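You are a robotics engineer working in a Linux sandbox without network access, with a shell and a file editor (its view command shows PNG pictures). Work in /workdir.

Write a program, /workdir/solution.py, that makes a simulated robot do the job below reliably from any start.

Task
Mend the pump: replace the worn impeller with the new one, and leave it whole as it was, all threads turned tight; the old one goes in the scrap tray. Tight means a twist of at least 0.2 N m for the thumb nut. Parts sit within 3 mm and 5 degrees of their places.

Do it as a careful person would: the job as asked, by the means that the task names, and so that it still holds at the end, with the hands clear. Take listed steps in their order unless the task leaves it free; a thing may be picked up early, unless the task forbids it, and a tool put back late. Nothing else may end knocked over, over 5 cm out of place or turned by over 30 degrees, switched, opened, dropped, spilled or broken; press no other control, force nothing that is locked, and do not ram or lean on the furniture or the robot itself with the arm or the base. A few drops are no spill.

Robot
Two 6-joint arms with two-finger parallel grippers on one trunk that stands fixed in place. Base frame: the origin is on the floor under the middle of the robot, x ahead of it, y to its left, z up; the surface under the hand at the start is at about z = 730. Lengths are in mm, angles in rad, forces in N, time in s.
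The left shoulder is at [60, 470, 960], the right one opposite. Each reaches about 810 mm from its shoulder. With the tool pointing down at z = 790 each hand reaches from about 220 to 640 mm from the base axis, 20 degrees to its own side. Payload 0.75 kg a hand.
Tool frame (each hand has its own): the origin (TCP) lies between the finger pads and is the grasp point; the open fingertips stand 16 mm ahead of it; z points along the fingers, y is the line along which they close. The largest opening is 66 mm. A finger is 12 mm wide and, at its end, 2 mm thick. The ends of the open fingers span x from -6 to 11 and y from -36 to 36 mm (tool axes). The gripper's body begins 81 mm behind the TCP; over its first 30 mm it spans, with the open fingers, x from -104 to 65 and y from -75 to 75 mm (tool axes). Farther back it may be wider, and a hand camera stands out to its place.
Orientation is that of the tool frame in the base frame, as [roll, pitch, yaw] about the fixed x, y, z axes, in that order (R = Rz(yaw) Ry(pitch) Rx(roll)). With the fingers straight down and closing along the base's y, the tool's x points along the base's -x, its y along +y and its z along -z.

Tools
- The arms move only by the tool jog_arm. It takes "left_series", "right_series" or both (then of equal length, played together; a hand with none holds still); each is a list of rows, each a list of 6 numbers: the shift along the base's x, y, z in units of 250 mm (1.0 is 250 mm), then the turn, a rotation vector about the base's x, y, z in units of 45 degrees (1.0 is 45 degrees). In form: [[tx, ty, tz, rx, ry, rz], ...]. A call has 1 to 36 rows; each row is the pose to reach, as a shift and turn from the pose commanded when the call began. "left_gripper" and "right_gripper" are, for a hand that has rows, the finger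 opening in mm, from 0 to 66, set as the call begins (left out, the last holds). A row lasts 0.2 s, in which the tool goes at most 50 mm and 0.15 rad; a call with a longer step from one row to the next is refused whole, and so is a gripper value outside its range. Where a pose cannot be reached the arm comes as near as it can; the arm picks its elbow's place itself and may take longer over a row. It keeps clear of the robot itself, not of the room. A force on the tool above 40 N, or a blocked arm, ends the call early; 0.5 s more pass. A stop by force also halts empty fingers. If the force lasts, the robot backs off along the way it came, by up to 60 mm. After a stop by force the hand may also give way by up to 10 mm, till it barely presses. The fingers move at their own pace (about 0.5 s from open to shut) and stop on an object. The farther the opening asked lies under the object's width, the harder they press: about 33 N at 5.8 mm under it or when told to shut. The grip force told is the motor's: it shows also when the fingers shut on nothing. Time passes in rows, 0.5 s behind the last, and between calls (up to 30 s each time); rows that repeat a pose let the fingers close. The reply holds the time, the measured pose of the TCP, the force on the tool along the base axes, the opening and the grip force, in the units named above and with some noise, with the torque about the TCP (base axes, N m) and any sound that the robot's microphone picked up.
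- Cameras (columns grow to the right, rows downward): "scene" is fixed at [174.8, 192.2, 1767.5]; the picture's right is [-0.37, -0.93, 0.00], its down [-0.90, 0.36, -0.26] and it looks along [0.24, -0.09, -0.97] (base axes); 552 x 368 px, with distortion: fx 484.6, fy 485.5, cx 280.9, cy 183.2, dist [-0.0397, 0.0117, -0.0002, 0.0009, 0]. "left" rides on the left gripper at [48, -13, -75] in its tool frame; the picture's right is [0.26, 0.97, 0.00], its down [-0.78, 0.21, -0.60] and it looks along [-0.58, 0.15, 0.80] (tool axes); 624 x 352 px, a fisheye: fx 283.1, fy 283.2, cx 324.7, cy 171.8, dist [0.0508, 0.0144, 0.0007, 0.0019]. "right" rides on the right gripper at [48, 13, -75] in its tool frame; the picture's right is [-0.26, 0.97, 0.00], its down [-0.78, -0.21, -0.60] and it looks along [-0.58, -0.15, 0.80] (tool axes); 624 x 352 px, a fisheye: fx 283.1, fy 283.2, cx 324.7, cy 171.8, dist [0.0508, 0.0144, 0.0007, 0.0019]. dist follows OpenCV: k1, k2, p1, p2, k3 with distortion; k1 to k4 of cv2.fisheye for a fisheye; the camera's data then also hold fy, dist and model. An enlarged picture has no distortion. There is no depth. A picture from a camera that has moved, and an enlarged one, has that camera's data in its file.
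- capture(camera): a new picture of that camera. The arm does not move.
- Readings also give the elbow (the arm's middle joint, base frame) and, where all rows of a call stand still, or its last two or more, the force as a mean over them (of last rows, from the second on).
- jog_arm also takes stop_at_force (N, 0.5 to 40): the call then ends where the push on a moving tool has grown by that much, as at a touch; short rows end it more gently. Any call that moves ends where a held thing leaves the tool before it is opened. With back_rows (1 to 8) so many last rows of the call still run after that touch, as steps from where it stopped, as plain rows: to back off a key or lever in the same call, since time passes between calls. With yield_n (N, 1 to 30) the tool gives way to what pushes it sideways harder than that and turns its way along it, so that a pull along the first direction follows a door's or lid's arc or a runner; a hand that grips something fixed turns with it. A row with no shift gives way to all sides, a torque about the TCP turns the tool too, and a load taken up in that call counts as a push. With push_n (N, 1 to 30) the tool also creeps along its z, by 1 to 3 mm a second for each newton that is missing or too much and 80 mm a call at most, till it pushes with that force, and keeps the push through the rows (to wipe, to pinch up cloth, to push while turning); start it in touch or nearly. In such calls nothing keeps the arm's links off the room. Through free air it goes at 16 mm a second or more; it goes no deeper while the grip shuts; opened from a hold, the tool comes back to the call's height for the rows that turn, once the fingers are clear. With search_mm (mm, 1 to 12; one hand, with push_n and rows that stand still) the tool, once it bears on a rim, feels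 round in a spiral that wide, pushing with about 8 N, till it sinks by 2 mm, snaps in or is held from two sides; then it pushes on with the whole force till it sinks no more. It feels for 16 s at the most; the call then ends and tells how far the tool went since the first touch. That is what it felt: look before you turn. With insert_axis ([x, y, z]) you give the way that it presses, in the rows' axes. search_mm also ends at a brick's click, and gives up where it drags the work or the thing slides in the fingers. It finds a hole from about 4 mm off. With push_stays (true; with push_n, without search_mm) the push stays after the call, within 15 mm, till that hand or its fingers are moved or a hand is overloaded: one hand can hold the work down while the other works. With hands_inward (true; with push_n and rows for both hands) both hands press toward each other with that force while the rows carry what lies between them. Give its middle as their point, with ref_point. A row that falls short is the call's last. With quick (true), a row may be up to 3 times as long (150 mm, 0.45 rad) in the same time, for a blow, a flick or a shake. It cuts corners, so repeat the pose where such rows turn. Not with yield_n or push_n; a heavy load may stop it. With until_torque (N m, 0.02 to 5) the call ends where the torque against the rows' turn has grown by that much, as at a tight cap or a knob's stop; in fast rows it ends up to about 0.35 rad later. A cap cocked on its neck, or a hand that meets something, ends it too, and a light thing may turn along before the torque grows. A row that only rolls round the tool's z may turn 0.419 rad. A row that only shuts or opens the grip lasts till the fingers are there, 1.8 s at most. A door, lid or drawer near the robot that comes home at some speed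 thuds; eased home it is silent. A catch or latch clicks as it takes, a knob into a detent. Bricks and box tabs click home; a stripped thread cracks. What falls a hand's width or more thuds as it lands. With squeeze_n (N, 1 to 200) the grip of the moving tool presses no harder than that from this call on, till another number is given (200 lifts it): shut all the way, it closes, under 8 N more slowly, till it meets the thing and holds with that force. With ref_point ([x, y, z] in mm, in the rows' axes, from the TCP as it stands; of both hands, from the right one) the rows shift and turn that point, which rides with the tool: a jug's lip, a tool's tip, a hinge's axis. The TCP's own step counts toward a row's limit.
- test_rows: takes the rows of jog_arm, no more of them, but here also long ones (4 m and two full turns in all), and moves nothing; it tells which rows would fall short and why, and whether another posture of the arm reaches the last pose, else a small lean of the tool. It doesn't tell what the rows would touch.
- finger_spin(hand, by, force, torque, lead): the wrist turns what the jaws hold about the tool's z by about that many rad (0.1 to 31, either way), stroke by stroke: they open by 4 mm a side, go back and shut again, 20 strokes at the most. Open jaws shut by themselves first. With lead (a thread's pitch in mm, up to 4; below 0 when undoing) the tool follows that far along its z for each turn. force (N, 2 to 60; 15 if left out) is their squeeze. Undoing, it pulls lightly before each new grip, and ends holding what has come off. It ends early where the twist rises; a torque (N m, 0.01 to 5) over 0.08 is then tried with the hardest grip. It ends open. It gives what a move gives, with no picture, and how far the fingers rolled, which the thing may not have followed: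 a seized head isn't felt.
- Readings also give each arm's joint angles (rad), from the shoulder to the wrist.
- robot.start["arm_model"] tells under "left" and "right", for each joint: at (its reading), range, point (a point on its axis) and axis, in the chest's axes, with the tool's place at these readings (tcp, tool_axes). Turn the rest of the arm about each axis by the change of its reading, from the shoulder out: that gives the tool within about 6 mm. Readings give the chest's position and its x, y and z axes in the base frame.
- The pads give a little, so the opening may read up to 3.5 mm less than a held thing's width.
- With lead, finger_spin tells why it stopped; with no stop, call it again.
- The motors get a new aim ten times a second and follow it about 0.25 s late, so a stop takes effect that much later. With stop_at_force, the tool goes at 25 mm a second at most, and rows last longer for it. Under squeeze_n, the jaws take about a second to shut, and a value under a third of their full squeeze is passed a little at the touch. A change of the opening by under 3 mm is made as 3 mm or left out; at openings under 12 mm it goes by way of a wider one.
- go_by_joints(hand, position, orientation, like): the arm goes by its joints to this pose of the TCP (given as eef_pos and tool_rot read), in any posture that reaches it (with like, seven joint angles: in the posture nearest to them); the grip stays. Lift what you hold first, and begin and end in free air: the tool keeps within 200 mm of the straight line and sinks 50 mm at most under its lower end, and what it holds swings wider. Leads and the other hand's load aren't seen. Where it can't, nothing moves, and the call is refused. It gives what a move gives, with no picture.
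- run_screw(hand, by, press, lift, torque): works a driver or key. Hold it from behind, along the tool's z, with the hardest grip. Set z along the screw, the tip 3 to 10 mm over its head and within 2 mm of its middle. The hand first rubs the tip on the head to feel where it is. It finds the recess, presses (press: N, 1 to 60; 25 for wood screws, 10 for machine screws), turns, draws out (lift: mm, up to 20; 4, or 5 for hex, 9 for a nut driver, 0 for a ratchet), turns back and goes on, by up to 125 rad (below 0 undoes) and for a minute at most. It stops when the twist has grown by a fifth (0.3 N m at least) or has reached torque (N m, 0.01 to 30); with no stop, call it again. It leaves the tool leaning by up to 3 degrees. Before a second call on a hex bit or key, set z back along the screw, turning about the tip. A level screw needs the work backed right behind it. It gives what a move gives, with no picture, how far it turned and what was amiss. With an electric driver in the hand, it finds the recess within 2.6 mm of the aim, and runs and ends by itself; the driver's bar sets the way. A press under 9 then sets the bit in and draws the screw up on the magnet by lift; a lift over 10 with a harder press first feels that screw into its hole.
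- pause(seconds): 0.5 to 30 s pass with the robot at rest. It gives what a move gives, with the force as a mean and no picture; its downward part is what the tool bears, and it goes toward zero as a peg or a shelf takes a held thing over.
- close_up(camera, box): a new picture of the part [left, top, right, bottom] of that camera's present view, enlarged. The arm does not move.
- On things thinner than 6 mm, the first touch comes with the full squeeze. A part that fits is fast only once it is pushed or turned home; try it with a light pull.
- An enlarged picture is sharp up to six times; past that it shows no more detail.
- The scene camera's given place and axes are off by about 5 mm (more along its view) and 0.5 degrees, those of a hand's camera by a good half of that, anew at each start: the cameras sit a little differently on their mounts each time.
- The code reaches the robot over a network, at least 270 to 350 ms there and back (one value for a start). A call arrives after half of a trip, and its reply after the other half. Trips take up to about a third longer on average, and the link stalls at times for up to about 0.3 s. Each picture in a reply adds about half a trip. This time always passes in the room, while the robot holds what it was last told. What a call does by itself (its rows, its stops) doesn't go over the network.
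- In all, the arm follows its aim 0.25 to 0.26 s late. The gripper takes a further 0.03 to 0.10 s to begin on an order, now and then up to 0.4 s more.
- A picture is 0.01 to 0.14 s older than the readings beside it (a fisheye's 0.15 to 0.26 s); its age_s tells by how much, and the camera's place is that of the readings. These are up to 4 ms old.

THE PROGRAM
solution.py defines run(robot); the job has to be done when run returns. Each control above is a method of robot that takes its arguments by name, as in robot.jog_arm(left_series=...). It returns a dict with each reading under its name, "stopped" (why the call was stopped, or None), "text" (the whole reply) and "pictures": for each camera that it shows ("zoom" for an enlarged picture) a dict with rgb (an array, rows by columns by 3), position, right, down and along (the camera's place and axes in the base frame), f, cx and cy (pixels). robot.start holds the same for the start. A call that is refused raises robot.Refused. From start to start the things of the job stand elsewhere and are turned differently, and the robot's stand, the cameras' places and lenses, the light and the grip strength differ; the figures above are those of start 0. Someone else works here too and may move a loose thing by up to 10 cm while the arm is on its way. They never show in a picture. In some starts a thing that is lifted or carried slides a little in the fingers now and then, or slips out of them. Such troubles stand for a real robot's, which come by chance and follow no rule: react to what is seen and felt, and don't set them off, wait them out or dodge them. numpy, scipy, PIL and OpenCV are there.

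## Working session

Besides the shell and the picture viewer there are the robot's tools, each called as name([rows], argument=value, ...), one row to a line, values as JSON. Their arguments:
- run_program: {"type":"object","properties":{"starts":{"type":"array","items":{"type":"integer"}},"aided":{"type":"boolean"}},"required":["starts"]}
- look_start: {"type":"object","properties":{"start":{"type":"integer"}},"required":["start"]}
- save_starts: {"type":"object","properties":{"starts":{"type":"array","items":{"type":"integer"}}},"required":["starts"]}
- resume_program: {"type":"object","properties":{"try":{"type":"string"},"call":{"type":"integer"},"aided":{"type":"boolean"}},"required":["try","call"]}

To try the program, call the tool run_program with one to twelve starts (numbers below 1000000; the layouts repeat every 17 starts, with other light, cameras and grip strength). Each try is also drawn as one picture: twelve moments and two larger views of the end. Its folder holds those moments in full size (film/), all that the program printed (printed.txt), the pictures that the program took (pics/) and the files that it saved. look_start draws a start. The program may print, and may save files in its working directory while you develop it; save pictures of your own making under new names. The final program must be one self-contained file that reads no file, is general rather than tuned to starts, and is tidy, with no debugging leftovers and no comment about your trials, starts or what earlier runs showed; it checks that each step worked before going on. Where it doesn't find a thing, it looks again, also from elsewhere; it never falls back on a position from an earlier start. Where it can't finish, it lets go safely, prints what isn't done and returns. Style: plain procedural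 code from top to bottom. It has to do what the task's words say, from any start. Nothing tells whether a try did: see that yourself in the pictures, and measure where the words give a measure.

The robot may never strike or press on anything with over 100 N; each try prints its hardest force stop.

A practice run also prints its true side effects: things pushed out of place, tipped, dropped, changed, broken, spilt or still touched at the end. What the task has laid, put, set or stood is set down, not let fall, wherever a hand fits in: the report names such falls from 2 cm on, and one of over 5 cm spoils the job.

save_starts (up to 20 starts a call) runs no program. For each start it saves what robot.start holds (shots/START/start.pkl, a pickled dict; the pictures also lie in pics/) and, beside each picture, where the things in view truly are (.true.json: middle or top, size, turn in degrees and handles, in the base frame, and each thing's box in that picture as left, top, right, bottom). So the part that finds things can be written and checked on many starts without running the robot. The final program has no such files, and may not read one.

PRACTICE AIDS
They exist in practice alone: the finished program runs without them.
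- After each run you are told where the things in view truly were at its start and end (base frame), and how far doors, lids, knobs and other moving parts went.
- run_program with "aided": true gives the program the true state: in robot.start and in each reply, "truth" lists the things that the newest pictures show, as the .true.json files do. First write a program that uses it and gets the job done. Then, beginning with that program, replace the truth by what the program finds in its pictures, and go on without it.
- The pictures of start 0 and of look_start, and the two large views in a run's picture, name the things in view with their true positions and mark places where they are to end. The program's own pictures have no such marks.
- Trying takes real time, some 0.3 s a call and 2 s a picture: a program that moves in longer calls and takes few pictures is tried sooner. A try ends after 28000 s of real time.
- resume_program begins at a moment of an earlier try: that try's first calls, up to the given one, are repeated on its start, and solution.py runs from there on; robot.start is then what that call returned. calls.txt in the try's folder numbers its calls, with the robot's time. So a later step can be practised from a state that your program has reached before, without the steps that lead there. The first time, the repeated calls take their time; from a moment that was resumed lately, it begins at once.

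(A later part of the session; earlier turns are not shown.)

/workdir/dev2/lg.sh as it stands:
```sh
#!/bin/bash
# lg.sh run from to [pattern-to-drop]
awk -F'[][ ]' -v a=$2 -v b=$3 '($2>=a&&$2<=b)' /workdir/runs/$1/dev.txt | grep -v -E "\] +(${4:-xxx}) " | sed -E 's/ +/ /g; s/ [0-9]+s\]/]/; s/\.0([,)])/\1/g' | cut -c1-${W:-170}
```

```bash
cd /workdir && W=200 dev2/lg.sh 038_start105 340 425 "move|settle|fingers|CHECK_GRASP|SET_DOWN" | sed -E 's/ T \[[^]]*\]//' | cut -c1-165; echo; W=200 dev2/lg.sh 038_start121 434 452 "xxx" | sed -E 's/ T \[[^]]*\]//' | cut -c1-190
```

```text
[342] fit 78 pump share 0.67 n 12 (476.3 132.5 742.0 | h -0.1 tilt -0.0 0) moved [ 0.05 0.18 0.04 -0. -0. 0.23] [(486, 130, 802, -91, 0)]
[343] fit 79 cover share 0.72 n 93 (478.7 129.7 876.6 | h 0.0 tilt -0.2 0.2) moved [ 0.8 -0.67 0.07 0.01 -0.11 0.18] [(482, 127, 888, -87, 0)]
[343] fit 80 cover share 0.71 n 90 (478.8 129.7 876.5 | h 0.9 tilt -0.5 0) moved [ 0.83 -0.69 -0.02 0.22 -0.39 1.08] [(482, 127, 888, -87, 0)]
[350] FEEL (1,) off [ 1.27 -0.95 4.87 -0.42 -0.45 -0.01] F [ 0.9 -0.5 -0.5] w 42.3 31
[351] FEEL (1.5,) off [ 2.38 -0.24 3.76 -0.43 -0.74 -0.28] F [ 1. 0.2 -0.2] w 42.3 31
[352] FEEL (2,) off [ 2.28 0.74 1.75 -0.12 -0.25 -0.12] F [-0.3 0.4 -2.5] w 42.3 31
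[354] FEEL (1,) off [ 1.04 1.01 6.56 -0.37 -0.58 0.09] F [1. 0.6 3.7] w 42.0 31
[355] FEEL (1.5,) off [ 1.63 1.1 5.95 -0.15 -0.3 0.42] F [2.8 0.2 7.8] w 42.0 31
[356] FEEL (2,) off [ 1.35 1.69 4.57 -0.27 -0.08 0.14] F [-6.9 4.7 -3.3] w 42.0 31
[358] FEEL (1,) off [ 2.47 1.31 14.18 -0.63 -0.74 0.17] F [-6. 6.1 10.5] w 42.3 31
[359] FEEL (1.5,) off [ 2.46 1.22 14.16 -0.49 -0.84 0.28] F [-4.5 4.9 8.9] w 42.3 31
[360] FEEL (2,) off [ 2.77 1.01 13.88 -0.53 -0.6 0.16] F [-7.9 6.8 2.8] w 42.3 32
[360] TROUBLE in insert the cover did not go on
[360] RECOVER
[362] INSTALL cover
[362] PARK left cover
[365] fit 81 cover share 0.30 n 43 (552.8 375.3 774.1 | h -0.9 tilt -0.4 0.1) moved [ 0.66 -0.37 0.52 0.03 -0.02 -0.58] [(555, 373, 786, -86, 10)]
[365] fit 82 cover share 0.65 n 91 (553.4 373.9 775.8 | h -2.6 tilt -6.9 7.7) moved [ 1.27 -1.85 2.21 -7.5 -6.72 -2.32] [(555, 373, 786, -86, 10)]
[373] fit 83 cover share 0.72 n 118 (550.4 377.0 742.2 | h -0.3 tilt -0.0 -0) moved [ 0.64 0.08 0.24 0.01 -0.01 0.35] [(553, 374, 754, -83, 0)]
[376] fit 84 pump share 0.75 n 301 (476.5 131.7 741.7 | h -0.3 tilt 0.0 -0) moved [ 0.21 -0.61 -0.17 0. 0. 0.11] [(487, 129, 802, -90, 0)]
[376] PICK left cover
[379] fit 85 cover share 0.77 n 121 (550.2 376.7 742.4 | h -0.7 tilt -0.0 0) moved [-0.21 -0.29 0.17 -0. -0.01 -0.36] [(553, 374, 754, -83, 0)]
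[384] INSERT left
[388] fit 86 pump share 0.60 n 9 (476.8 131.8 741.8 | h -0.3 tilt -0.0 0) moved [ 0.32 0.03 0.03 -0. -0. 0. ] [(487, 129, 802, -90, 0)]
[389] fit 87 cover share 0.69 n 81 (477.0 131.8 878.8 | h -0.4 tilt -0.3 0.3) moved [-0.46 0.47 0.62 -0.02 -0.08 0. ] [(480, 129, 890, -83, 0)]
[389] fit 88 cover share 0.69 n 80 (477.0 131.9 878.9 | h -0.4 tilt -0.4 0.3) moved [-0.46 0.52 0.73 0.03 -0.13 -0.01] [(480, 129, 890, -83, 0)]
[396] FEEL (1,) off [ 1.7 0.45 5.55 -0.35 -0.48 0.05] F [-3. 2.4 -1.9] w 43.2 33
[397] FEEL (1.5,) off [ 1.51 -0.65 5.57 -0.56 -0.48 0.11] F [ 5. -3.8 1.2] w 43.2 33
[398] FEEL (2,) off [ 2.5 0.26 5.44 -0.3 -0.65 -0.01] F [ 6.2 -3.3 3.8] w 43.2 33
[399] FEEL (2.5,) off [ 2.61 1.95 3.94 -0.16 -0.33 0.79] F [-3.7 4.3 -3. ] w 43.2 33
[400] FEEL (3,) off [ 2.23 1.63 -1.67 -0.04 -0.11 0.57] F [ 2.2 -0.3 -2.6] w 43.2 33
[403] FEEL (1,) off [ 3.57 -2.85 14.51 -1.16 -1.2 -0.06] F [-2.8 1.9 4.5] w 43.2 32
[404] FEEL (1.5,) off [ 3.06 -2.75 14.79 -1.04 -1.47 -0.11] F [-1.7 1.1 1.8] w 43.2 32
[405] FEEL (2,) off [ 3.57 -2.55 14.61 -1.16 -1.21 -0.12] F [ 1.9 -1.1 5.1] w 43.2 32
[405] TROUBLE in insert the cover did not go on
[405] RECOVER
[407] INSTALL cover
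[407] PARK left cover
[410] fit 89 cover share 0.28 n 35 (549.3 378.7 774.4 | h 0.1 tilt -0.1 0.1) moved [-1.2 1.26 0.57 -0.07 0.1 0.07] [(553, 375, 785, -79, 12)]
[410] fit 90 cover share 0.31 n 40 (549.0 380.0 775.3 | h -1.3 tilt -0.7 -0.4) moved [-1.52 2.52 1.45 0.43 -0.48 -1.32] [(553, 375, 785, -79, 12)]
[418] fit 91 cover share 0.77 n 117 (549.2 383.8 742.3 | h 0.9 tilt -0.0 -0) moved [-1.78 7.63 0.32 0. -0.02 1.44] [(542, 421, 754, -77, 0)]
[421] fit 92 pump share 0.75 n 299 (476.6 131.9 741.8 | h -0.2 tilt 0.0 -0) moved [0.08 0.18 0.04 0. 0.02 0.11] [(487, 129, 802, -90, 0)]
[421] PICK left cover
[424] fit 93 cover share 0.07 n 13 (551.9 385.2 742.3 | h -0.1 tilt -0.0 -0) moved [ 2.76 1.44 -0. 0. -0. -0.94] [(539, 435, 754, -77, 0)]
[424] fit 94 cover share 0.09 n 15 (553.0 386.1 742.1 | h 0.7 tilt -5.0 -3) moved [ 3.88 2.33 -0.26 2.99 -5. -0.18] [(539, 435, 754, -77, 0)]
[424] fit 95 cover share 0.09 n 14 (544.9 388.3 741.6 | h 0.9 tilt -3.1 -10.6) moved [-4.23 4.49 -0.76 -3.69 -3.09 -0.38] [(539, 435, 754, -77, 0)]
[424] fit 96 cover share 0.09 n 15 (550.2 377.3 743.3 | h 0.7 tilt 11.5 1.9) moved [ 1.1 -6.51 0.95 -1.92 -2.72 0.08] [(539, 435, 754, -77, 0)]
[424] fit 97 cover share 0.05 n 8 (545.6 389.7 742.3 | h 0.9 tilt 0.7 15.7) moved [-3.59 5.94 -0.06 -1.57 0.67 -0.08] [(539, 435, 754, -77, 0)]
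[424] fit 98 cover share 0.10 n 17 (549.3 390.7 741.4 | h -1.0 tilt -13.6 -7.2) moved [ 0.19 6.85 -0.96 7.68 0.7 -0.87] [(539, 435, 754, -77, 0)]
[424] TROUBLE in pick the cover is not where it was
[424] RECOVER

[436] settle 4 off [-2.08 1.49 -1.2 0.03 0.3 0.2 ] trim [ 0.8 0.58 0.6 -1.02 -3.03 2.07]
[437] fingers 0 F [ 0.3 0.7 -0.6] w 0.0 26
[438] fingers 39 F [ 0.2 -0.9 -1.1] w 39.0 0
[439] move left (462.9 304.8 777.7 | h -21.5 tilt 11.4 -4.5) off [ 0.32 0.17 1.05 0.09 -0.17 0.1 ] F [ 0.7 0.8 -1.4] w 39.0 0
[440] move left (462.9 304.8 807.7 | h -21.5 tilt 11.4 -4.5) off [-0.56 0.46 0.22 0.14 -0.05 0.31] F [-3. 2. -1.5] w 66.0 0
[440] TROUBLE in pick the fingers missed the right thumb nut
[440] RECOVER
[441] fingers 66.0 F [-1.9 1. -0.6] w 66.0 0
[442] move left (462.5 305.2 828.2 | h -21.2 tilt 11.3 -4.3) off [-1.06 0.57 -0.48 -0.09 0.06 0.13] F [-0.4 0.2 -1.8] w 66.0 0
[443] move left (461.5 305.8 924.0 | h -21.1 tilt 11.3 -4.3) off [-0.83 0.04 0.08 0.1 -0.05 0.12] F [-3. 1.9 -2.3] w 66.0 0
[443] FASTEN right thumb nut
[443] INSTALL right thumb nut
[443] PICK left right thumb nut
[444] move left (464.1 304.0 808.2 | h -21.8 tilt 11.3 -4.5) off [ 1.65 -0.35 0.75 -0.11 -0.36 0.08] F [ 1.2 -0.4 -0.2] w 66.0 0
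[445] fit 95 right thumb nut share 0.00 n 0 (466.2 303.2 742.7 | h 7.5 tilt 0.0 0) moved [0. 0. 0. 0. 0. 0.] [(530, 311, 750, 84, 0), (427, 268, 750, 83, 0)]
[445] fit 96 right thumb nut share 0.00 n 0 (466.2 303.2 742.7 | h 7.5 tilt 0.0 0) moved [0. 0. 0. 0. 0. 0.] [(530, 311, 750, 84, 0), (427, 268, 750, 83, 0)]
[445] fit 97 right thumb nut share 0.00 n 0 (466.2 303.2 742.7 | h 7.5 tilt 0.0 -14.2) moved [0. 0. 0. 0. 0. 0.] [(530, 311, 750, 84, 0), (427, 268, 750, 83, 0)]
[445] fit 98 right thumb nut share 0.00 n 0 (466.2 303.2 742.7 | h 7.5 tilt 14.2 -0) moved [0. 0. 0. 0. 0. 0.] [(530, 311, 750, 84, 0), (427, 268, 750, 83, 0)]
[445] fit 99 right thumb nut share 0.00 n 0 (466.2 303.2 742.7 | h 7.5 tilt 0.0 14.2) moved [0. 0. 0. 0. 0. 0.] [(530, 311, 750, 84, 0), (427, 268, 750, 83, 0)]
[445] fit 100 right thumb nut share 0.00 n 0 (466.2 303.2 742.7 | h 7.5 tilt -14.2 0) moved [0. 0. 0. 0. 0. 0.] [(530, 311, 750, 84, 0), (427, 268, 750, 83, 0)]
[445] TROUBLE in pick the right thumb nut is not where it was
[445] RECOVER
[446] fingers 66.0 F [ 0.6 -0.3 -0.6] w 66.0 0
[447] move left (465.5 303.6 829.0 | h -21.8 tilt 11.7 -4.6) off [-0.63 -0.69 -0.36 0.05 0.09 -0.12] F [ 1.8 -0.6 -1.3] w 66.0 0
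[448] move left (464.9 302.9 924.0 | h -21.9 tilt 11.6 -4.6) off [ 0.77 0.66 -0.48 -0.12 0.08 -0.12] F [ 2.1 -1. -0.3] w 66.0 0
[448] SEARCH right thumb nut
[448] SPOT_FROM_HAND left right thumb nut
[449] move left (410.6 325.5 964.0 | h -21.8 tilt 0.0 0) off [-0.57 -0.18 -0.7 0.04 0.15 0.1 ] F [-0.8 -0.3 -1.8] w 66.0 0
[451] fit 101 right thumb nut share 0.96 n 73 (432.1 263.6 744.2 | h -0.0 tilt -0.0 0) moved [ 0.11 0.07 2.17 -0. -0. -0. ] [(530, 311, 750, 84, 0), (427, 268, 750, 83, 0)]
[451] FASTEN right thumb nut
[451] INSTALL right thumb nut
[451] PICK left right thumb nut
[452] move left (430.0 264.7 963.4 | h -28.7 tilt 10.7 -5.9) off [-0.33 0.25 0.31 0.08 -0.07 0.02] F [ 2.7 -1.3 0.3] w 66.0 0
```

```bash
cd /workdir && wc -l src/*.py && cat src/p1*.py src/p2*.py
```

```text
   87 src/p1_geometry.py
   89 src/p2_solids.py
  181 src/p3_things.py
  165 src/p4_vision.py
  235 src/p5_arms.py
  257 src/p6_looking.py
  374 src/p7_handling.py
  145 src/p8_job.py
 1533 total
"""Mends the coolant pump: opens it, swaps the impeller, and builds it up again.

Lengths are in mm and angles in rad. A pose is a 4 x 4 matrix. Things are found by fitting
the edges of simple solid models to the pictures; the same fits calibrate each arm.
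"""
from types import SimpleNamespace as Record

import cv2
import numpy as np
from scipy.optimize import least_squares
from scipy.spatial import ConvexHull, cKDTree

UP = np.array([0.0, 0.0, 1.0])


def altered(record, **changes):
    return Record(**{**vars(record), **changes})


# ---------------------------------------------------------------- poses

def rotation(vector):
    return cv2.Rodrigues(np.array(vector, float))[0]


def rotation_vector(matrix):
    skew = np.array([matrix[2, 1] - matrix[1, 2], matrix[0, 2] - matrix[2, 0], matrix[1, 0] - matrix[0, 1]]) / 2
    return skew if np.trace(matrix) > 2.9999 else cv2.Rodrigues(np.array(matrix))[0].ravel()


def make_pose(position=(0, 0, 0), axes=np.eye(3)):
    pose = np.eye(4)
    pose[:3, :3], pose[:3, 3] = axes, position
    return pose


def upright(position, heading=0.0):
    return make_pose(position, rotation(heading * UP))


def heading_of(pose):
    return np.arctan2(pose[1, 0] - pose[0, 1], pose[0, 0] + pose[1, 1])


def tilt_of(pose):
    return np.arccos(min(pose[2, 2], 1.0))


def inverse(pose):
    return make_pose(-pose[:3, 3] @ pose[:3, :3], pose[:3, :3].T)


def carried(pose, points):
    return np.asarray(points, float) @ pose[:3, :3].T + pose[:3, 3]


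def nudged(pose, change):
    """The pose shifted by change[:3] and turned about its own origin by change[3:]."""
    return make_pose(pose[:3, 3] + change[:3], rotation(change[3:]) @ pose[:3, :3])


def raised(pose, height):
    return make_pose(pose[:3, 3] + height * UP, pose[:3, :3])


def difference(goal, pose):
    """The change that nudges pose into goal."""
    return np.r_[goal[:3, 3] - pose[:3, 3], rotation_vector(goal[:3, :3] @ pose[:3, :3].T)]


def length(vectors):
    return np.linalg.norm(vectors, axis=-1)


def unit(vectors):
    return vectors / (length(vectors)[..., None] + 1e-12)


def wrapped(angle):
    return (angle + np.pi) % (2 * np.pi) - np.pi


def circle(radius, count, first=0.0):
    angles = first + np.arange(count) * 2 * np.pi / count
    return radius * np.c_[np.cos(angles), np.sin(angles)]


# ---------------------------------------------------------------- solids and rays

def tube(radius, low, high, colour, hole=0.0, at=(0, 0), edges=True, shade=0.6):
    """An upright tube or disc; shade says how bright its flank looks beside its top."""
    return Record(planes=None, radius=radius, low=low, high=high, hole=hole, at=np.array(at, float),
                  colour=colour, edges=edges, shade=shade)


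def hull(points, colour=None):
    """A convex solid. One without a colour only hides what lies behind it."""
    planes = np.unique(ConvexHull(points).equations.round(5), axis=0)
    return Record(planes=planes, colour=colour, edges=False, shade=0.6)


def box(x, y, z, colour=None, edges=True):
    solid = hull([(a, b, c) for a in x for b in y for c in z], colour)
    solid.corners = np.array([(x[0], y[0]), (x[1], y[0]), (x[1], y[1]), (x[0], y[1])], float)
    solid.low, solid.high, solid.edges = z[0], z[1], edges and colour is not None
    return solid


def first_hit(solid, eye, rays):
    """How far each ray goes till it meets the solid, and whether it meets a level face."""
    with np.errstate(all="ignore"):
        if solid.planes is not None:
            slope = rays @ solid.planes[:, :3].T
            reach = -(solid.planes[:, :3] @ eye + solid.planes[:, 3]) / slope
            entries = np.where(slope < 0, reach, -np.inf)
            enter, leave = entries.max(1), np.where(slope >= 0, reach, np.inf).min(1)
            level = np.abs(solid.planes[entries.argmax(1), 2]) > 0.9
        else:
            offset = eye[:2] - solid.at
            square, along = (rays[:, :2] ** 2).sum(1), rays[:, :2] @ offset
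            outer, inner = (np.sqrt(along ** 2 - square * (offset @ offset - radius ** 2))
                            for radius in (solid.radius, solid.hole))
            faces = np.array([solid.low - eye[2], solid.high - eye[2]])[:, None] / rays[:, 2]
            enter = np.maximum(faces.min(0), (-along - outer) / square)
            leave = np.minimum(faces.max(0), (-along + outer) / square)
            enter = np.where(np.abs(enter * square + along) < inner, (-along + inner) / square, enter)
            level = enter == faces.min(0)
        return np.where((enter < leave) & (enter > 0), enter, np.inf), level


def cast(things, eye, rays):
    """The distance and the expected colour along each ray; NaN where the colour is unknown."""
    nearest, colours = np.full(len(rays), np.inf), np.full((len(rays), 3), np.nan)
    for thing in things:
        local_eye, local_rays = carried(inverse(thing.pose), eye), rays @ thing.pose[:3, :3]
        for solid in thing.solids:
            distance, level = first_hit(solid, local_eye, local_rays)
            closer = distance < nearest
            nearest[closer] = distance[closer]
            colours[closer] = np.outer(np.where(level[closer], 1.0, solid.shade), solid.colour or [np.nan] * 3)
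    return nearest, colours


def line_points(start, end, count):
    """Rows of a point on the line and the line's direction."""
    start, end = np.array(start, float), np.array(end, float)
    points = start + np.outer((np.arange(count) + 0.5) / count, end - start)
    return np.c_[points, np.tile(unit(end - start), (count, 1))]


def outline(solids, eye):
    """Rows of point and direction on all edges of the solids, and on their flanks as seen from the eye."""
    rows = []
    for solid in (solid for solid in solids if solid.edges):
        if solid.planes is not None:
            for start, end in zip(solid.corners, np.roll(solid.corners, -1, 0)):
                count = int(np.clip(length(end - start) / 3, 2, 30))
                rows += [line_points([*start, z], [*end, z], count) for z in (solid.low, solid.high)]
            continue
        rims = [(solid.radius, solid.high), (solid.hole, solid.high)]
        if solid.high - solid.low > 0.5:
            rims += [(solid.radius, solid.low), (solid.hole, solid.low)]
        for radius, z in rims:
            if radius:
                ring = circle(1, 4 if radius < 2.5 else 20 if radius < 7 else 40 if radius < 22 else 72)
                level = np.ones(len(ring))
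                rows.append(np.c_[solid.at + radius * ring, z * level, -ring[:, 1], ring[:, 0], 0 * level])
        view = eye[:2] - solid.at
        if length(view) > 1.05 * solid.radius and solid.high - solid.low > 5:
            for side in (1, -1):
                angle = np.arctan2(view[1], view[0]) + side * np.arccos(solid.radius / length(view))
                flank = solid.at + circle(solid.radius, 1, angle)[0]
                rows.append(line_points([*flank, solid.low], [*flank, solid.high], 6))
    return np.vstack(rows)
```

```bash
cd /workdir && cat src/p3*.py src/p4*.py
```

```text
# ---------------------------------------------------------------- the things of the job

WOOD, GREEN, BRASS, GREY = (205, 175, 125), (45, 85, 68), (215, 160, 45), (180, 178, 180)
DARK, STEEL, MESH, RED = (55, 53, 55), (225, 222, 218), (150, 148, 142), (165, 40, 38)
BROWN, SHADED_BRASS, BLUE = (105, 68, 45), (120, 88, 28), (88, 108, 135)
DULL_STEEL, SHADED_STEEL = (135, 130, 130), (95, 93, 93)
TABLE_TOP, BOARD_TOP = 730.0, 742.0
BOARD_ENDS = np.array([(-180, 140), (-400, 400)])
STUD_SPACING = 66.0
STUD_TOP = 120.0
SHAFT_TOP = 108.0
NUT_TIGHT, NUT_FREE = 108.0, 114.0


def make_thing(name, solids, radius, face, headings=1, shiny=False):
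    """A thing's origin is the middle of its foot, and face the height of what shows most from above.

    headings says at how many turns, within half a circle, it has to be looked for.
    """
    return Record(name=name, solids=solids, radius=radius, face=face, headings=headings, shiny=shiny,
                  pose=None, seat=None, seated=False, heavy=False)


def make_part(thing, seat, entry, width, pinch, seated=True, heavy=False):
    """A part of the pump: its foot meets its guide at the height entry; it is gripped at the height pinch."""
    return altered(thing, seat=make_pose(seat), seated=seated, entry=entry, width=width, pinch=pinch, heavy=heavy)


def make_pump():
    solids = [box((-59.6, 59.6), (-79.5, 79.5), (0, 8.3), GREEN), tube(50, 8, 75, GREEN, edges=False),
              tube(55.8, 74, 98, GREEN, 46.2), tube(46.2, 74, 76, SHADED_STEEL, edges=False),
              tube(4, 76, SHAFT_TOP - 0.8, DULL_STEEL, edges=False, shade=0.9),
              tube(3.2, SHAFT_TOP - 0.1, SHAFT_TOP, STEEL),
              box((-68, -30), (-27, 27), (18, 62)), box((30, 82), (-44, -16), (74, 102)),
              box((55, 65), (-245, -235), (0, 16))]
    for side in (1, -1):
        solids += [box((-12, 12), (side * 50, side * 78), (84, 98), GREEN, False),
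                   tube(3, 98, STUD_TOP - 0.8, DULL_STEEL, at=(0, side * STUD_SPACING), shade=0.9),
                   tube(2.1, STUD_TOP - 0.1, STUD_TOP, STEEL, at=(0, side * STUD_SPACING))]
        for end in (1, -1):
            solids += [tube(4.7, 8.3, 11.8, STEEL, at=(end * 48, side * 68)),
                       box((end * 43, end * 68), (side * 80.5, side * 88), (0, 12)),
                       box((end * 60.5, end * 68), (side * 62, side * 88), (0, 12))]
    return make_thing("pump", solids, 75, 110, 8)


def make_impeller(name, colour, seated):
    solids = [tube(40, 0, 3, colour, 4.5), tube(10, 5, 22, colour, 4.5)]
    return make_part(make_thing(name, solids, 44, 5), (0, 0, 78), SHAFT_TOP, 20, 18.5, seated, heavy=True)


def make_cap():
    solids = [tube(9.05, 0, 12, STEEL), tube(7, 13.9, 14, STEEL)]
    return make_part(make_thing("hub cap", solids, 12, 12, shiny=True), (0, 0, 100), SHAFT_TOP, 18, 8)


def make_cover():
    solids = [tube(55.9, 0, 5.8, GREY, 15.1), tube(21.8, 5.8, 24, GREY, 15.1)]
    for side in (1, -1):
        solids += [box((-10.9, 10.9), (side * 53, side * 77.8), (0, 5.8), GREY)]
    return make_part(make_thing("cover", solids, 62, 6, 12), (0, 0, 98), STUD_TOP, 44, 16, heavy=True)


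def make_strainer():
    solids = [tube(26.9, 4, 32.7, DARK), tube(25.6, 4, 34, DARK, edges=False),
              box((-10.9, 10.9), (-77.8, 77.8), (0, 4), DARK)]
    for spot in [(0, 0), *circle(7, 6, np.radians(30)), *circle(13.5, 12), *circle(20, 18, np.radians(10))]:
        solids.append(tube(2.04, 34, 34.1, MESH, at=spot))
    return make_part(make_thing("strainer", solids, 58, 20, 12), (0, 0, 104), STUD_TOP, 54, 20)


def make_nut(name, side):
    solids = [tube(12.75, 6.6, 15.5, BRASS, shade=0.9), tube(7, 0, 7, BRASS, edges=False),
              tube(3.4, 15.5, 16, SHADED_BRASS)]
    return make_part(make_thing(name, solids, 15, 16), (0, side * STUD_SPACING, NUT_TIGHT), STUD_TOP, 26, 11.5)


def make_tray():
    solids = [box((-58, 58), (-53, 53), (0, 4), RED, False)]
    for side in (1, -1):
        for x, y in (((-57, 57), (side * 56, side * 60)), ((side * 61, side * 65), (-52, 52))):
            solids += [box(x, y, (23, 25), RED), box(np.multiply(x, 0.95), np.multiply(y, 0.95), (0, 23), RED)]
    for solid in solids:
        solid.shade = 0.9
    return make_thing("scrap tray", solids, 75, 20, 8)


def make_fingers(width):
    solids = []
    for side in (1, -1):
        corners = [(-4, -1, 18), (11, -1, 18), (-4, 4, 18), (11, 4, 18), (-32, 4, -70), (28, 4, -70),
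                   (-32, 36, -50), (28, 36, -50), (-32, 50, -80), (40, 50, -80), (40, 50, -45)]
        solids.append(hull([(x, side * (width / 2 + y), z) for x, y, z in corners]))
    return make_thing("fingers", solids, 0, 0)


def finger_edges(view, fingers, others):
    """The outline of the wide open fingers, which stand dark against what is behind them."""
    lines = [((9.1, 35.86, 14), (17.1, 53.06, -26), 14), ((-1.8, 33.15, 14), (-17.25, 37.45, -29), 14),
             ((7.15, 33, 16), (0.45, 33, 16), 8)]
    rows = np.vstack([line_points(np.multiply(start, side), np.multiply(end, side), count)
                      for side in ((1, 1, 1), (1, -1, 1)) for start, end, count in lines])
    inside = np.c_[np.full(len(rows), 3), 37 * np.sign(rows[:, 1]), np.zeros(len(rows))]
    pixels, ahead, inside = (project(view, carried(fingers.pose, points))
                             for points in (rows[:, :3], rows[:, :3] + 0.1 * rows[:, 3:], inside))
    normals = unit(ahead - pixels) @ [[0, -1], [1, 0]]
    normals *= np.sign(((pixels - inside) * normals).sum(1))[:, None]
    return Record(points=rows[:, :3], normals=normals, steps=np.tile([1.0, 0, 0], (len(rows), 1)))


def make_ground(pump_pose):
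    """The table and the board round the pump; while the pump's place is unknown, board everywhere."""
    wide, low = (-2000, 2000), TABLE_TOP - BOARD_TOP
    if pump_pose is None:
        return Record(solids=[box(wide, wide, (low - 1, low), WOOD, False)], pose=upright(BOARD_TOP * UP))
    return Record(solids=[box(wide, wide, (low - 1, low), BLUE, False), box(*BOARD_ENDS, (low, 0), WOOD, False)],
                  pose=pump_pose)


def ground_level(bench, thing, position):
    """The height at which the thing would stand at this position."""
    if bench.pump.pose is None or thing.name == "pump":
        return BOARD_TOP
    place = carried(inverse(bench.pump.pose), position)[:2]
    return TABLE_TOP if length(place - np.clip(place, *BOARD_ENDS.T)) > 0.7 * thing.radius else BOARD_TOP


def make_bench(robot):
    """The arms and all things of the job, as they are before it."""
    bench = Record(robot=robot, left=make_arm(robot, "left"), right=make_arm(robot, "right"), ground=make_ground(None),
                   pump=make_pump(), tray=make_tray(), cap=make_cap(), cover=make_cover(), strainer=make_strainer(),
                   worn=make_impeller("worn impeller", BROWN, True), new=make_impeller("new impeller", BRASS, False),
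                   nuts=[make_nut("right thumb nut", -1), make_nut("left thumb nut", 1)])
    bench.arm, bench.missing = bench.left, None
    bench.parts = [bench.worn, bench.new, bench.cap, bench.cover, bench.strainer, *bench.nuts]
    return bench


def shifted_solid(solid, offset):
    moved = altered(solid, low=solid.low + offset[2], high=solid.high + offset[2])
    if solid.planes is None:
        moved.at = solid.at + offset[:2]
    else:
        moved.corners = solid.corners + offset[:2]
        moved.planes = np.c_[solid.planes[:, :3], solid.planes[:, 3] - solid.planes[:, :3] @ offset]
    return moved


def assembly(bench, but=None):
    """The pump with the parts that now sit on it, as one thing."""
    solids = bench.pump.solids + [shifted_solid(solid, part.seat[:3, 3]) for part in bench.parts
                                  if part.seated and part is not but for solid in part.solids]
    return altered(bench.pump, solids=solids)


def others(bench, thing):
    """All things with a known place but this one."""
    loose = [other for other in [bench.tray, *bench.parts] if not other.seated]
    whole = [] if thing.name == "pump" else [assembly(bench, thing)]
    return [other for other in whole + loose if other.pose is not None and other.name != thing.name]


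def put_pump(bench, pose):
    bench.pump.pose, bench.ground = pose, make_ground(pose)
    for part in bench.parts:
        if part.seated:
            part.pose = pose @ part.seat


def top_points(thing):
    """Points round the top of each of the thing's solids."""
    rows = []
    for solid in thing.solids:
        if solid.planes is None:
            ring = solid.at + circle(solid.radius, 2 + int(solid.radius / 2))
        else:
            ring = np.linspace(solid.corners, np.roll(solid.corners, 1, 0), 8, endpoint=False).reshape(-1, 2)
        rows.append(np.c_[ring, np.full(len(ring), solid.high)])
    return carried(thing.pose, np.vstack(rows))


# ---------------------------------------------------------------- pictures

TONE_MIX = np.array([[0.33, 0.33, 0.33], [0.9, 0, -0.9], [-0.75, 1.5, -0.75]])


def tone(colours):
    """Brightness and two hues, on a scale on which differences hardly depend on the light."""
    return np.log(colours + 20.0) @ TONE_MIX.T


def given_pose(picture):
    left, _, right = np.linalg.svd(np.array([picture["right"], picture["down"], picture["along"]]).T)
    return make_pose(picture["position"], left @ right)


def make_view(picture, pose, hiding=()):
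    """A picture with its lens, the camera's pose and the things known to stand in the way."""
    grain = 1 if picture.get("model") else 2
    image = cv2.GaussianBlur(picture["rgb"].astype(np.float32), (0, 0), 0.7 * grain)
    return Record(image=image, grain=grain, pose=pose, hiding=list(hiding), model=picture.get("model"),
                  focal=np.array([picture["f"], picture.get("fy", picture["f"])]),
                  middle=np.array([picture["cx"], picture["cy"]]), lens=np.array(picture.get("dist", [0.0] * 5)))


def project(view, points):
    local = carried(inverse(view.pose), points)
    if view.model == "fisheye":
        angle = np.arctan2(length(local[..., :2]), local[..., 2])
        flat = unit(local[..., :2]) * (angle * np.polyval([*view.lens[::-1], 1], angle ** 2))[..., None]
    else:
        flat = local[..., :2] / np.maximum(local[..., 2:], 1.0)
        square = np.minimum((flat ** 2).sum(-1, keepdims=True), 1.0)
        flat = flat * (1 + square * (view.lens[0] + square * view.lens[1]))
    return flat * view.focal + view.middle


def in_picture(view, pixels, margin=4):
    return ((pixels > margin) & (pixels < np.array(view.image.shape[1::-1]) - 1 - margin)).all(-1)


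def sample(image, pixels):
    return cv2.remap(image, pixels.astype(np.float32), None, cv2.INTER_LINEAR, borderMode=cv2.BORDER_REPLICATE)


def visible_edges(view, thing, others):
    """The thing's edge points that should show, each with its normal in the picture and its step in tone."""
    eye = view.pose[:3, 3]
    rows = outline(thing.solids, carried(inverse(thing.pose), eye))
    points, directions = carried(thing.pose, rows[:, :3]), rows[:, 3:] @ thing.pose[:3, :3].T
    pixels = project(view, points)
    normals = unit(project(view, points + 0.1 * directions) - pixels) @ [[0, -1], [1, 0]]
    aside = unit(np.cross(points - eye, directions))
    aside *= np.sign(((project(view, points + 0.1 * aside) - pixels) * normals).sum(1))[:, None]
    aside *= (1.5 * view.grain / view.focal[0] * length(points - eye))[:, None]
    rays = unit(np.vstack([points, points - aside, points + aside]) - eye)
    distance, colours = cast([thing, *others, *view.hiding], eye, rays)
    _, before, after = np.split(tone(colours), 3)
    keep = (in_picture(view, pixels) & (distance[:len(points)] > length(points - eye) - 3)
            & (length(np.cross(unit(points - eye), directions)) > 0.2))
    if not thing.shiny:
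        keep &= length(after - before) > 0.3
    steps = np.nan_to_num(after - before) * (not thing.shiny)
    return Record(points=rows[keep, :3], normals=normals[keep], steps=steps[keep])


def likeness(seen, expected):
    """From 0 to 1: how well steps in tone agree with the expected ones. Where zero is expected, any step does."""
    along = np.clip((seen * unit(expected)).sum(-1), 0, None)
    agreement = along ** 2 / (length(seen) + 1e-6) / (0.5 * length(expected) + 1e-6)
    return np.tanh(np.where(length(expected) > 0, agreement, length(seen) / 0.15))


def match_edges(view, pixels, edges, reach):
    """For each edge point the likeliest edge in the picture along its normal, and the trust in it."""
    offsets = np.arange(-reach - 2, reach + 2.01, 0.5)
    profile = sample(view.image, pixels[:, None] + view.grain * offsets[:, None] * edges.normals[:, None])
    tones = tone(profile)
    slope = length(profile[:, 4:-2] - profile[:, 2:-4])
    before, here, after = slope[:, :-2], slope[:, 1:-1], slope[:, 2:]
    offsets = offsets[4:-4]
    score = (likeness(tones[:, 7:-1] - tones[:, 1:-7], edges.steps[:, None])
             * ((here >= before) & (here > after)) * np.exp(-0.5 * (offsets / reach) ** 2))
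    fine = offsets + 0.25 * np.clip((before - after) / np.minimum(before - 2 * here + after, -1e-6), -1, 1)
    best = np.arange(len(pixels)), score.argmax(1)
    return pixels + view.grain * fine[best][:, None] * edges.normals, np.where(score[best] > 0.15, score[best], 0)


def best_shift(view, pixels, edges, reach):
    """The shift of the whole outline in the picture at which it fits best."""
    span = view.grain * np.arange(-reach, reach + 0.01, 1.5)
    shifts = np.stack(np.meshgrid(span, span), -1).reshape(-1, 2)
    few = slice(None, None, len(pixels) // 300 + 1)
    before, after = (tone(sample(view.image, (pixels + side * view.grain * edges.normals)[few, None] + shifts))
                     for side in (-2, 2))
    return shifts[likeness(after - before, edges.steps[few, None]).mean(0).argmax()]


def fit(view, thing, others, spread, reach=12, find_edges=visible_edges):
    """Fits the thing's pose to the view; spread says how far each of its six numbers may be off.

    Gives the pose, its covariance, and the count and share of the expected edge points that were found.
    """
    change, prior = np.zeros(6), np.diag(np.array(spread, float) ** -2)
    trial = altered(thing)
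    for stage, window in enumerate((6, 4, 2.5, 2) if reach else (3, 2)):
        edges = find_edges(view, trial, others)
        if len(edges.points) < 12:
            return Record(pose=thing.pose, share=0.0, count=0, expected=0)
        pixels = project(view, carried(trial.pose, edges.points))
        if reach and stage == 0:
            pixels += best_shift(view, pixels, edges, reach)
        targets, trust = match_edges(view, pixels, edges, window)

        def misses(guess):
            shown = project(view, carried(nudged(thing.pose, guess), edges.points))
            return ((shown - targets) * edges.normals).sum(1) / view.grain

        for step in range(8):
            miss = misses(change)
            slopes = np.array([(misses(change + probe) - miss) / probe.max()
                               for probe in np.diag([0.01] * 3 + [1e-4] * 3)])
            scale = max(0.5, 2 * (window + reach * (stage == 0)) * 0.55 ** step)
            weighted = slopes * trust / (1 + (miss / scale) ** 2) ** 2
            information = weighted @ slopes.T + prior
            change = change - np.linalg.solve(information, weighted @ miss + prior @ change)
        trial.pose = nudged(thing.pose, change)
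    play = 0.6 * view.focal[0] / view.grain / length(carried(trial.pose, edges.points) - view.pose[:3, 3])
    found = (trust > 0) & (np.abs(misses(change)) < np.clip(play, 1, 1.6))
    return Record(pose=trial.pose, covariance=np.linalg.inv(information), share=found.mean(), count=found.sum(),
                  expected=len(found))


def look_alikes(view, thing, ground, radius, headings):
    """Poses within radius of the thing's own where the view has its colours, the likeliest first."""
    eye, centre = view.pose[:3, 3], thing.pose[:3, 3]
    cell, half = thing.radius / 14, 19
    tile = min(radius, 0.2 * length(eye - centre))
    span = half + int(tile / cell) + 1
    steps = np.arange(-span, span + 1) * cell
    grid = np.stack([*np.meshgrid(steps, steps), np.full((len(steps),) * 2, thing.face)], -1)
    inner = slice(span - half, span + half + 1)
    image = cv2.GaussianBlur(view.image, (0, 0), 0.4 * cell * view.focal[0] / length(eye - centre))
    count = int(np.ceil((radius - tile) / (2 * tile)))
    found = []
    for index in np.ndindex(2 * count + 1, 2 * count + 1):
        middle = centre + 2 * tile * np.array([index[0] - count, index[1] - count, 0])
        pixels, rays = project(view, middle + grid), unit(middle + grid - eye)
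        shown = in_picture(view, pixels, 0)
        shown &= np.isinf(cast(view.hiding, eye, rays.reshape(-1, 3))[0]).reshape(shown.shape)
        if shown.sum() < 600:
            continue
        real = tone(sample(image, pixels)).astype(np.float32)
        real[~shown] = np.median(real[shown], 0)
        for heading in headings:
            trial = altered(thing, pose=upright(middle, heading))
            model = tone(cast([trial, ground], eye, rays[inner, inner].reshape(-1, 3))[1])
            model = np.nan_to_num(model - np.nanmean(model, 0)).astype(np.float32)
            model = cv2.GaussianBlur(model.reshape(2 * half + 1, -1, 3), (0, 0), 0.7)
            contrast = cv2.matchTemplate(real, model, cv2.TM_CCOEFF) / ((model ** 2).sum() + 1e-6)
            score = cv2.matchTemplate(real, model, cv2.TM_CCOEFF_NORMED) * np.clip(2 * contrast, 0, 1)
            row, column = np.unravel_index(score.argmax(), score.shape)
            found.append((score.max(), upright(middle + [steps[column + half], steps[row + half], 0], heading)))
    return [pose for score, pose in sorted(found, key=lambda item: -item[0]) if score > 0.3]
```

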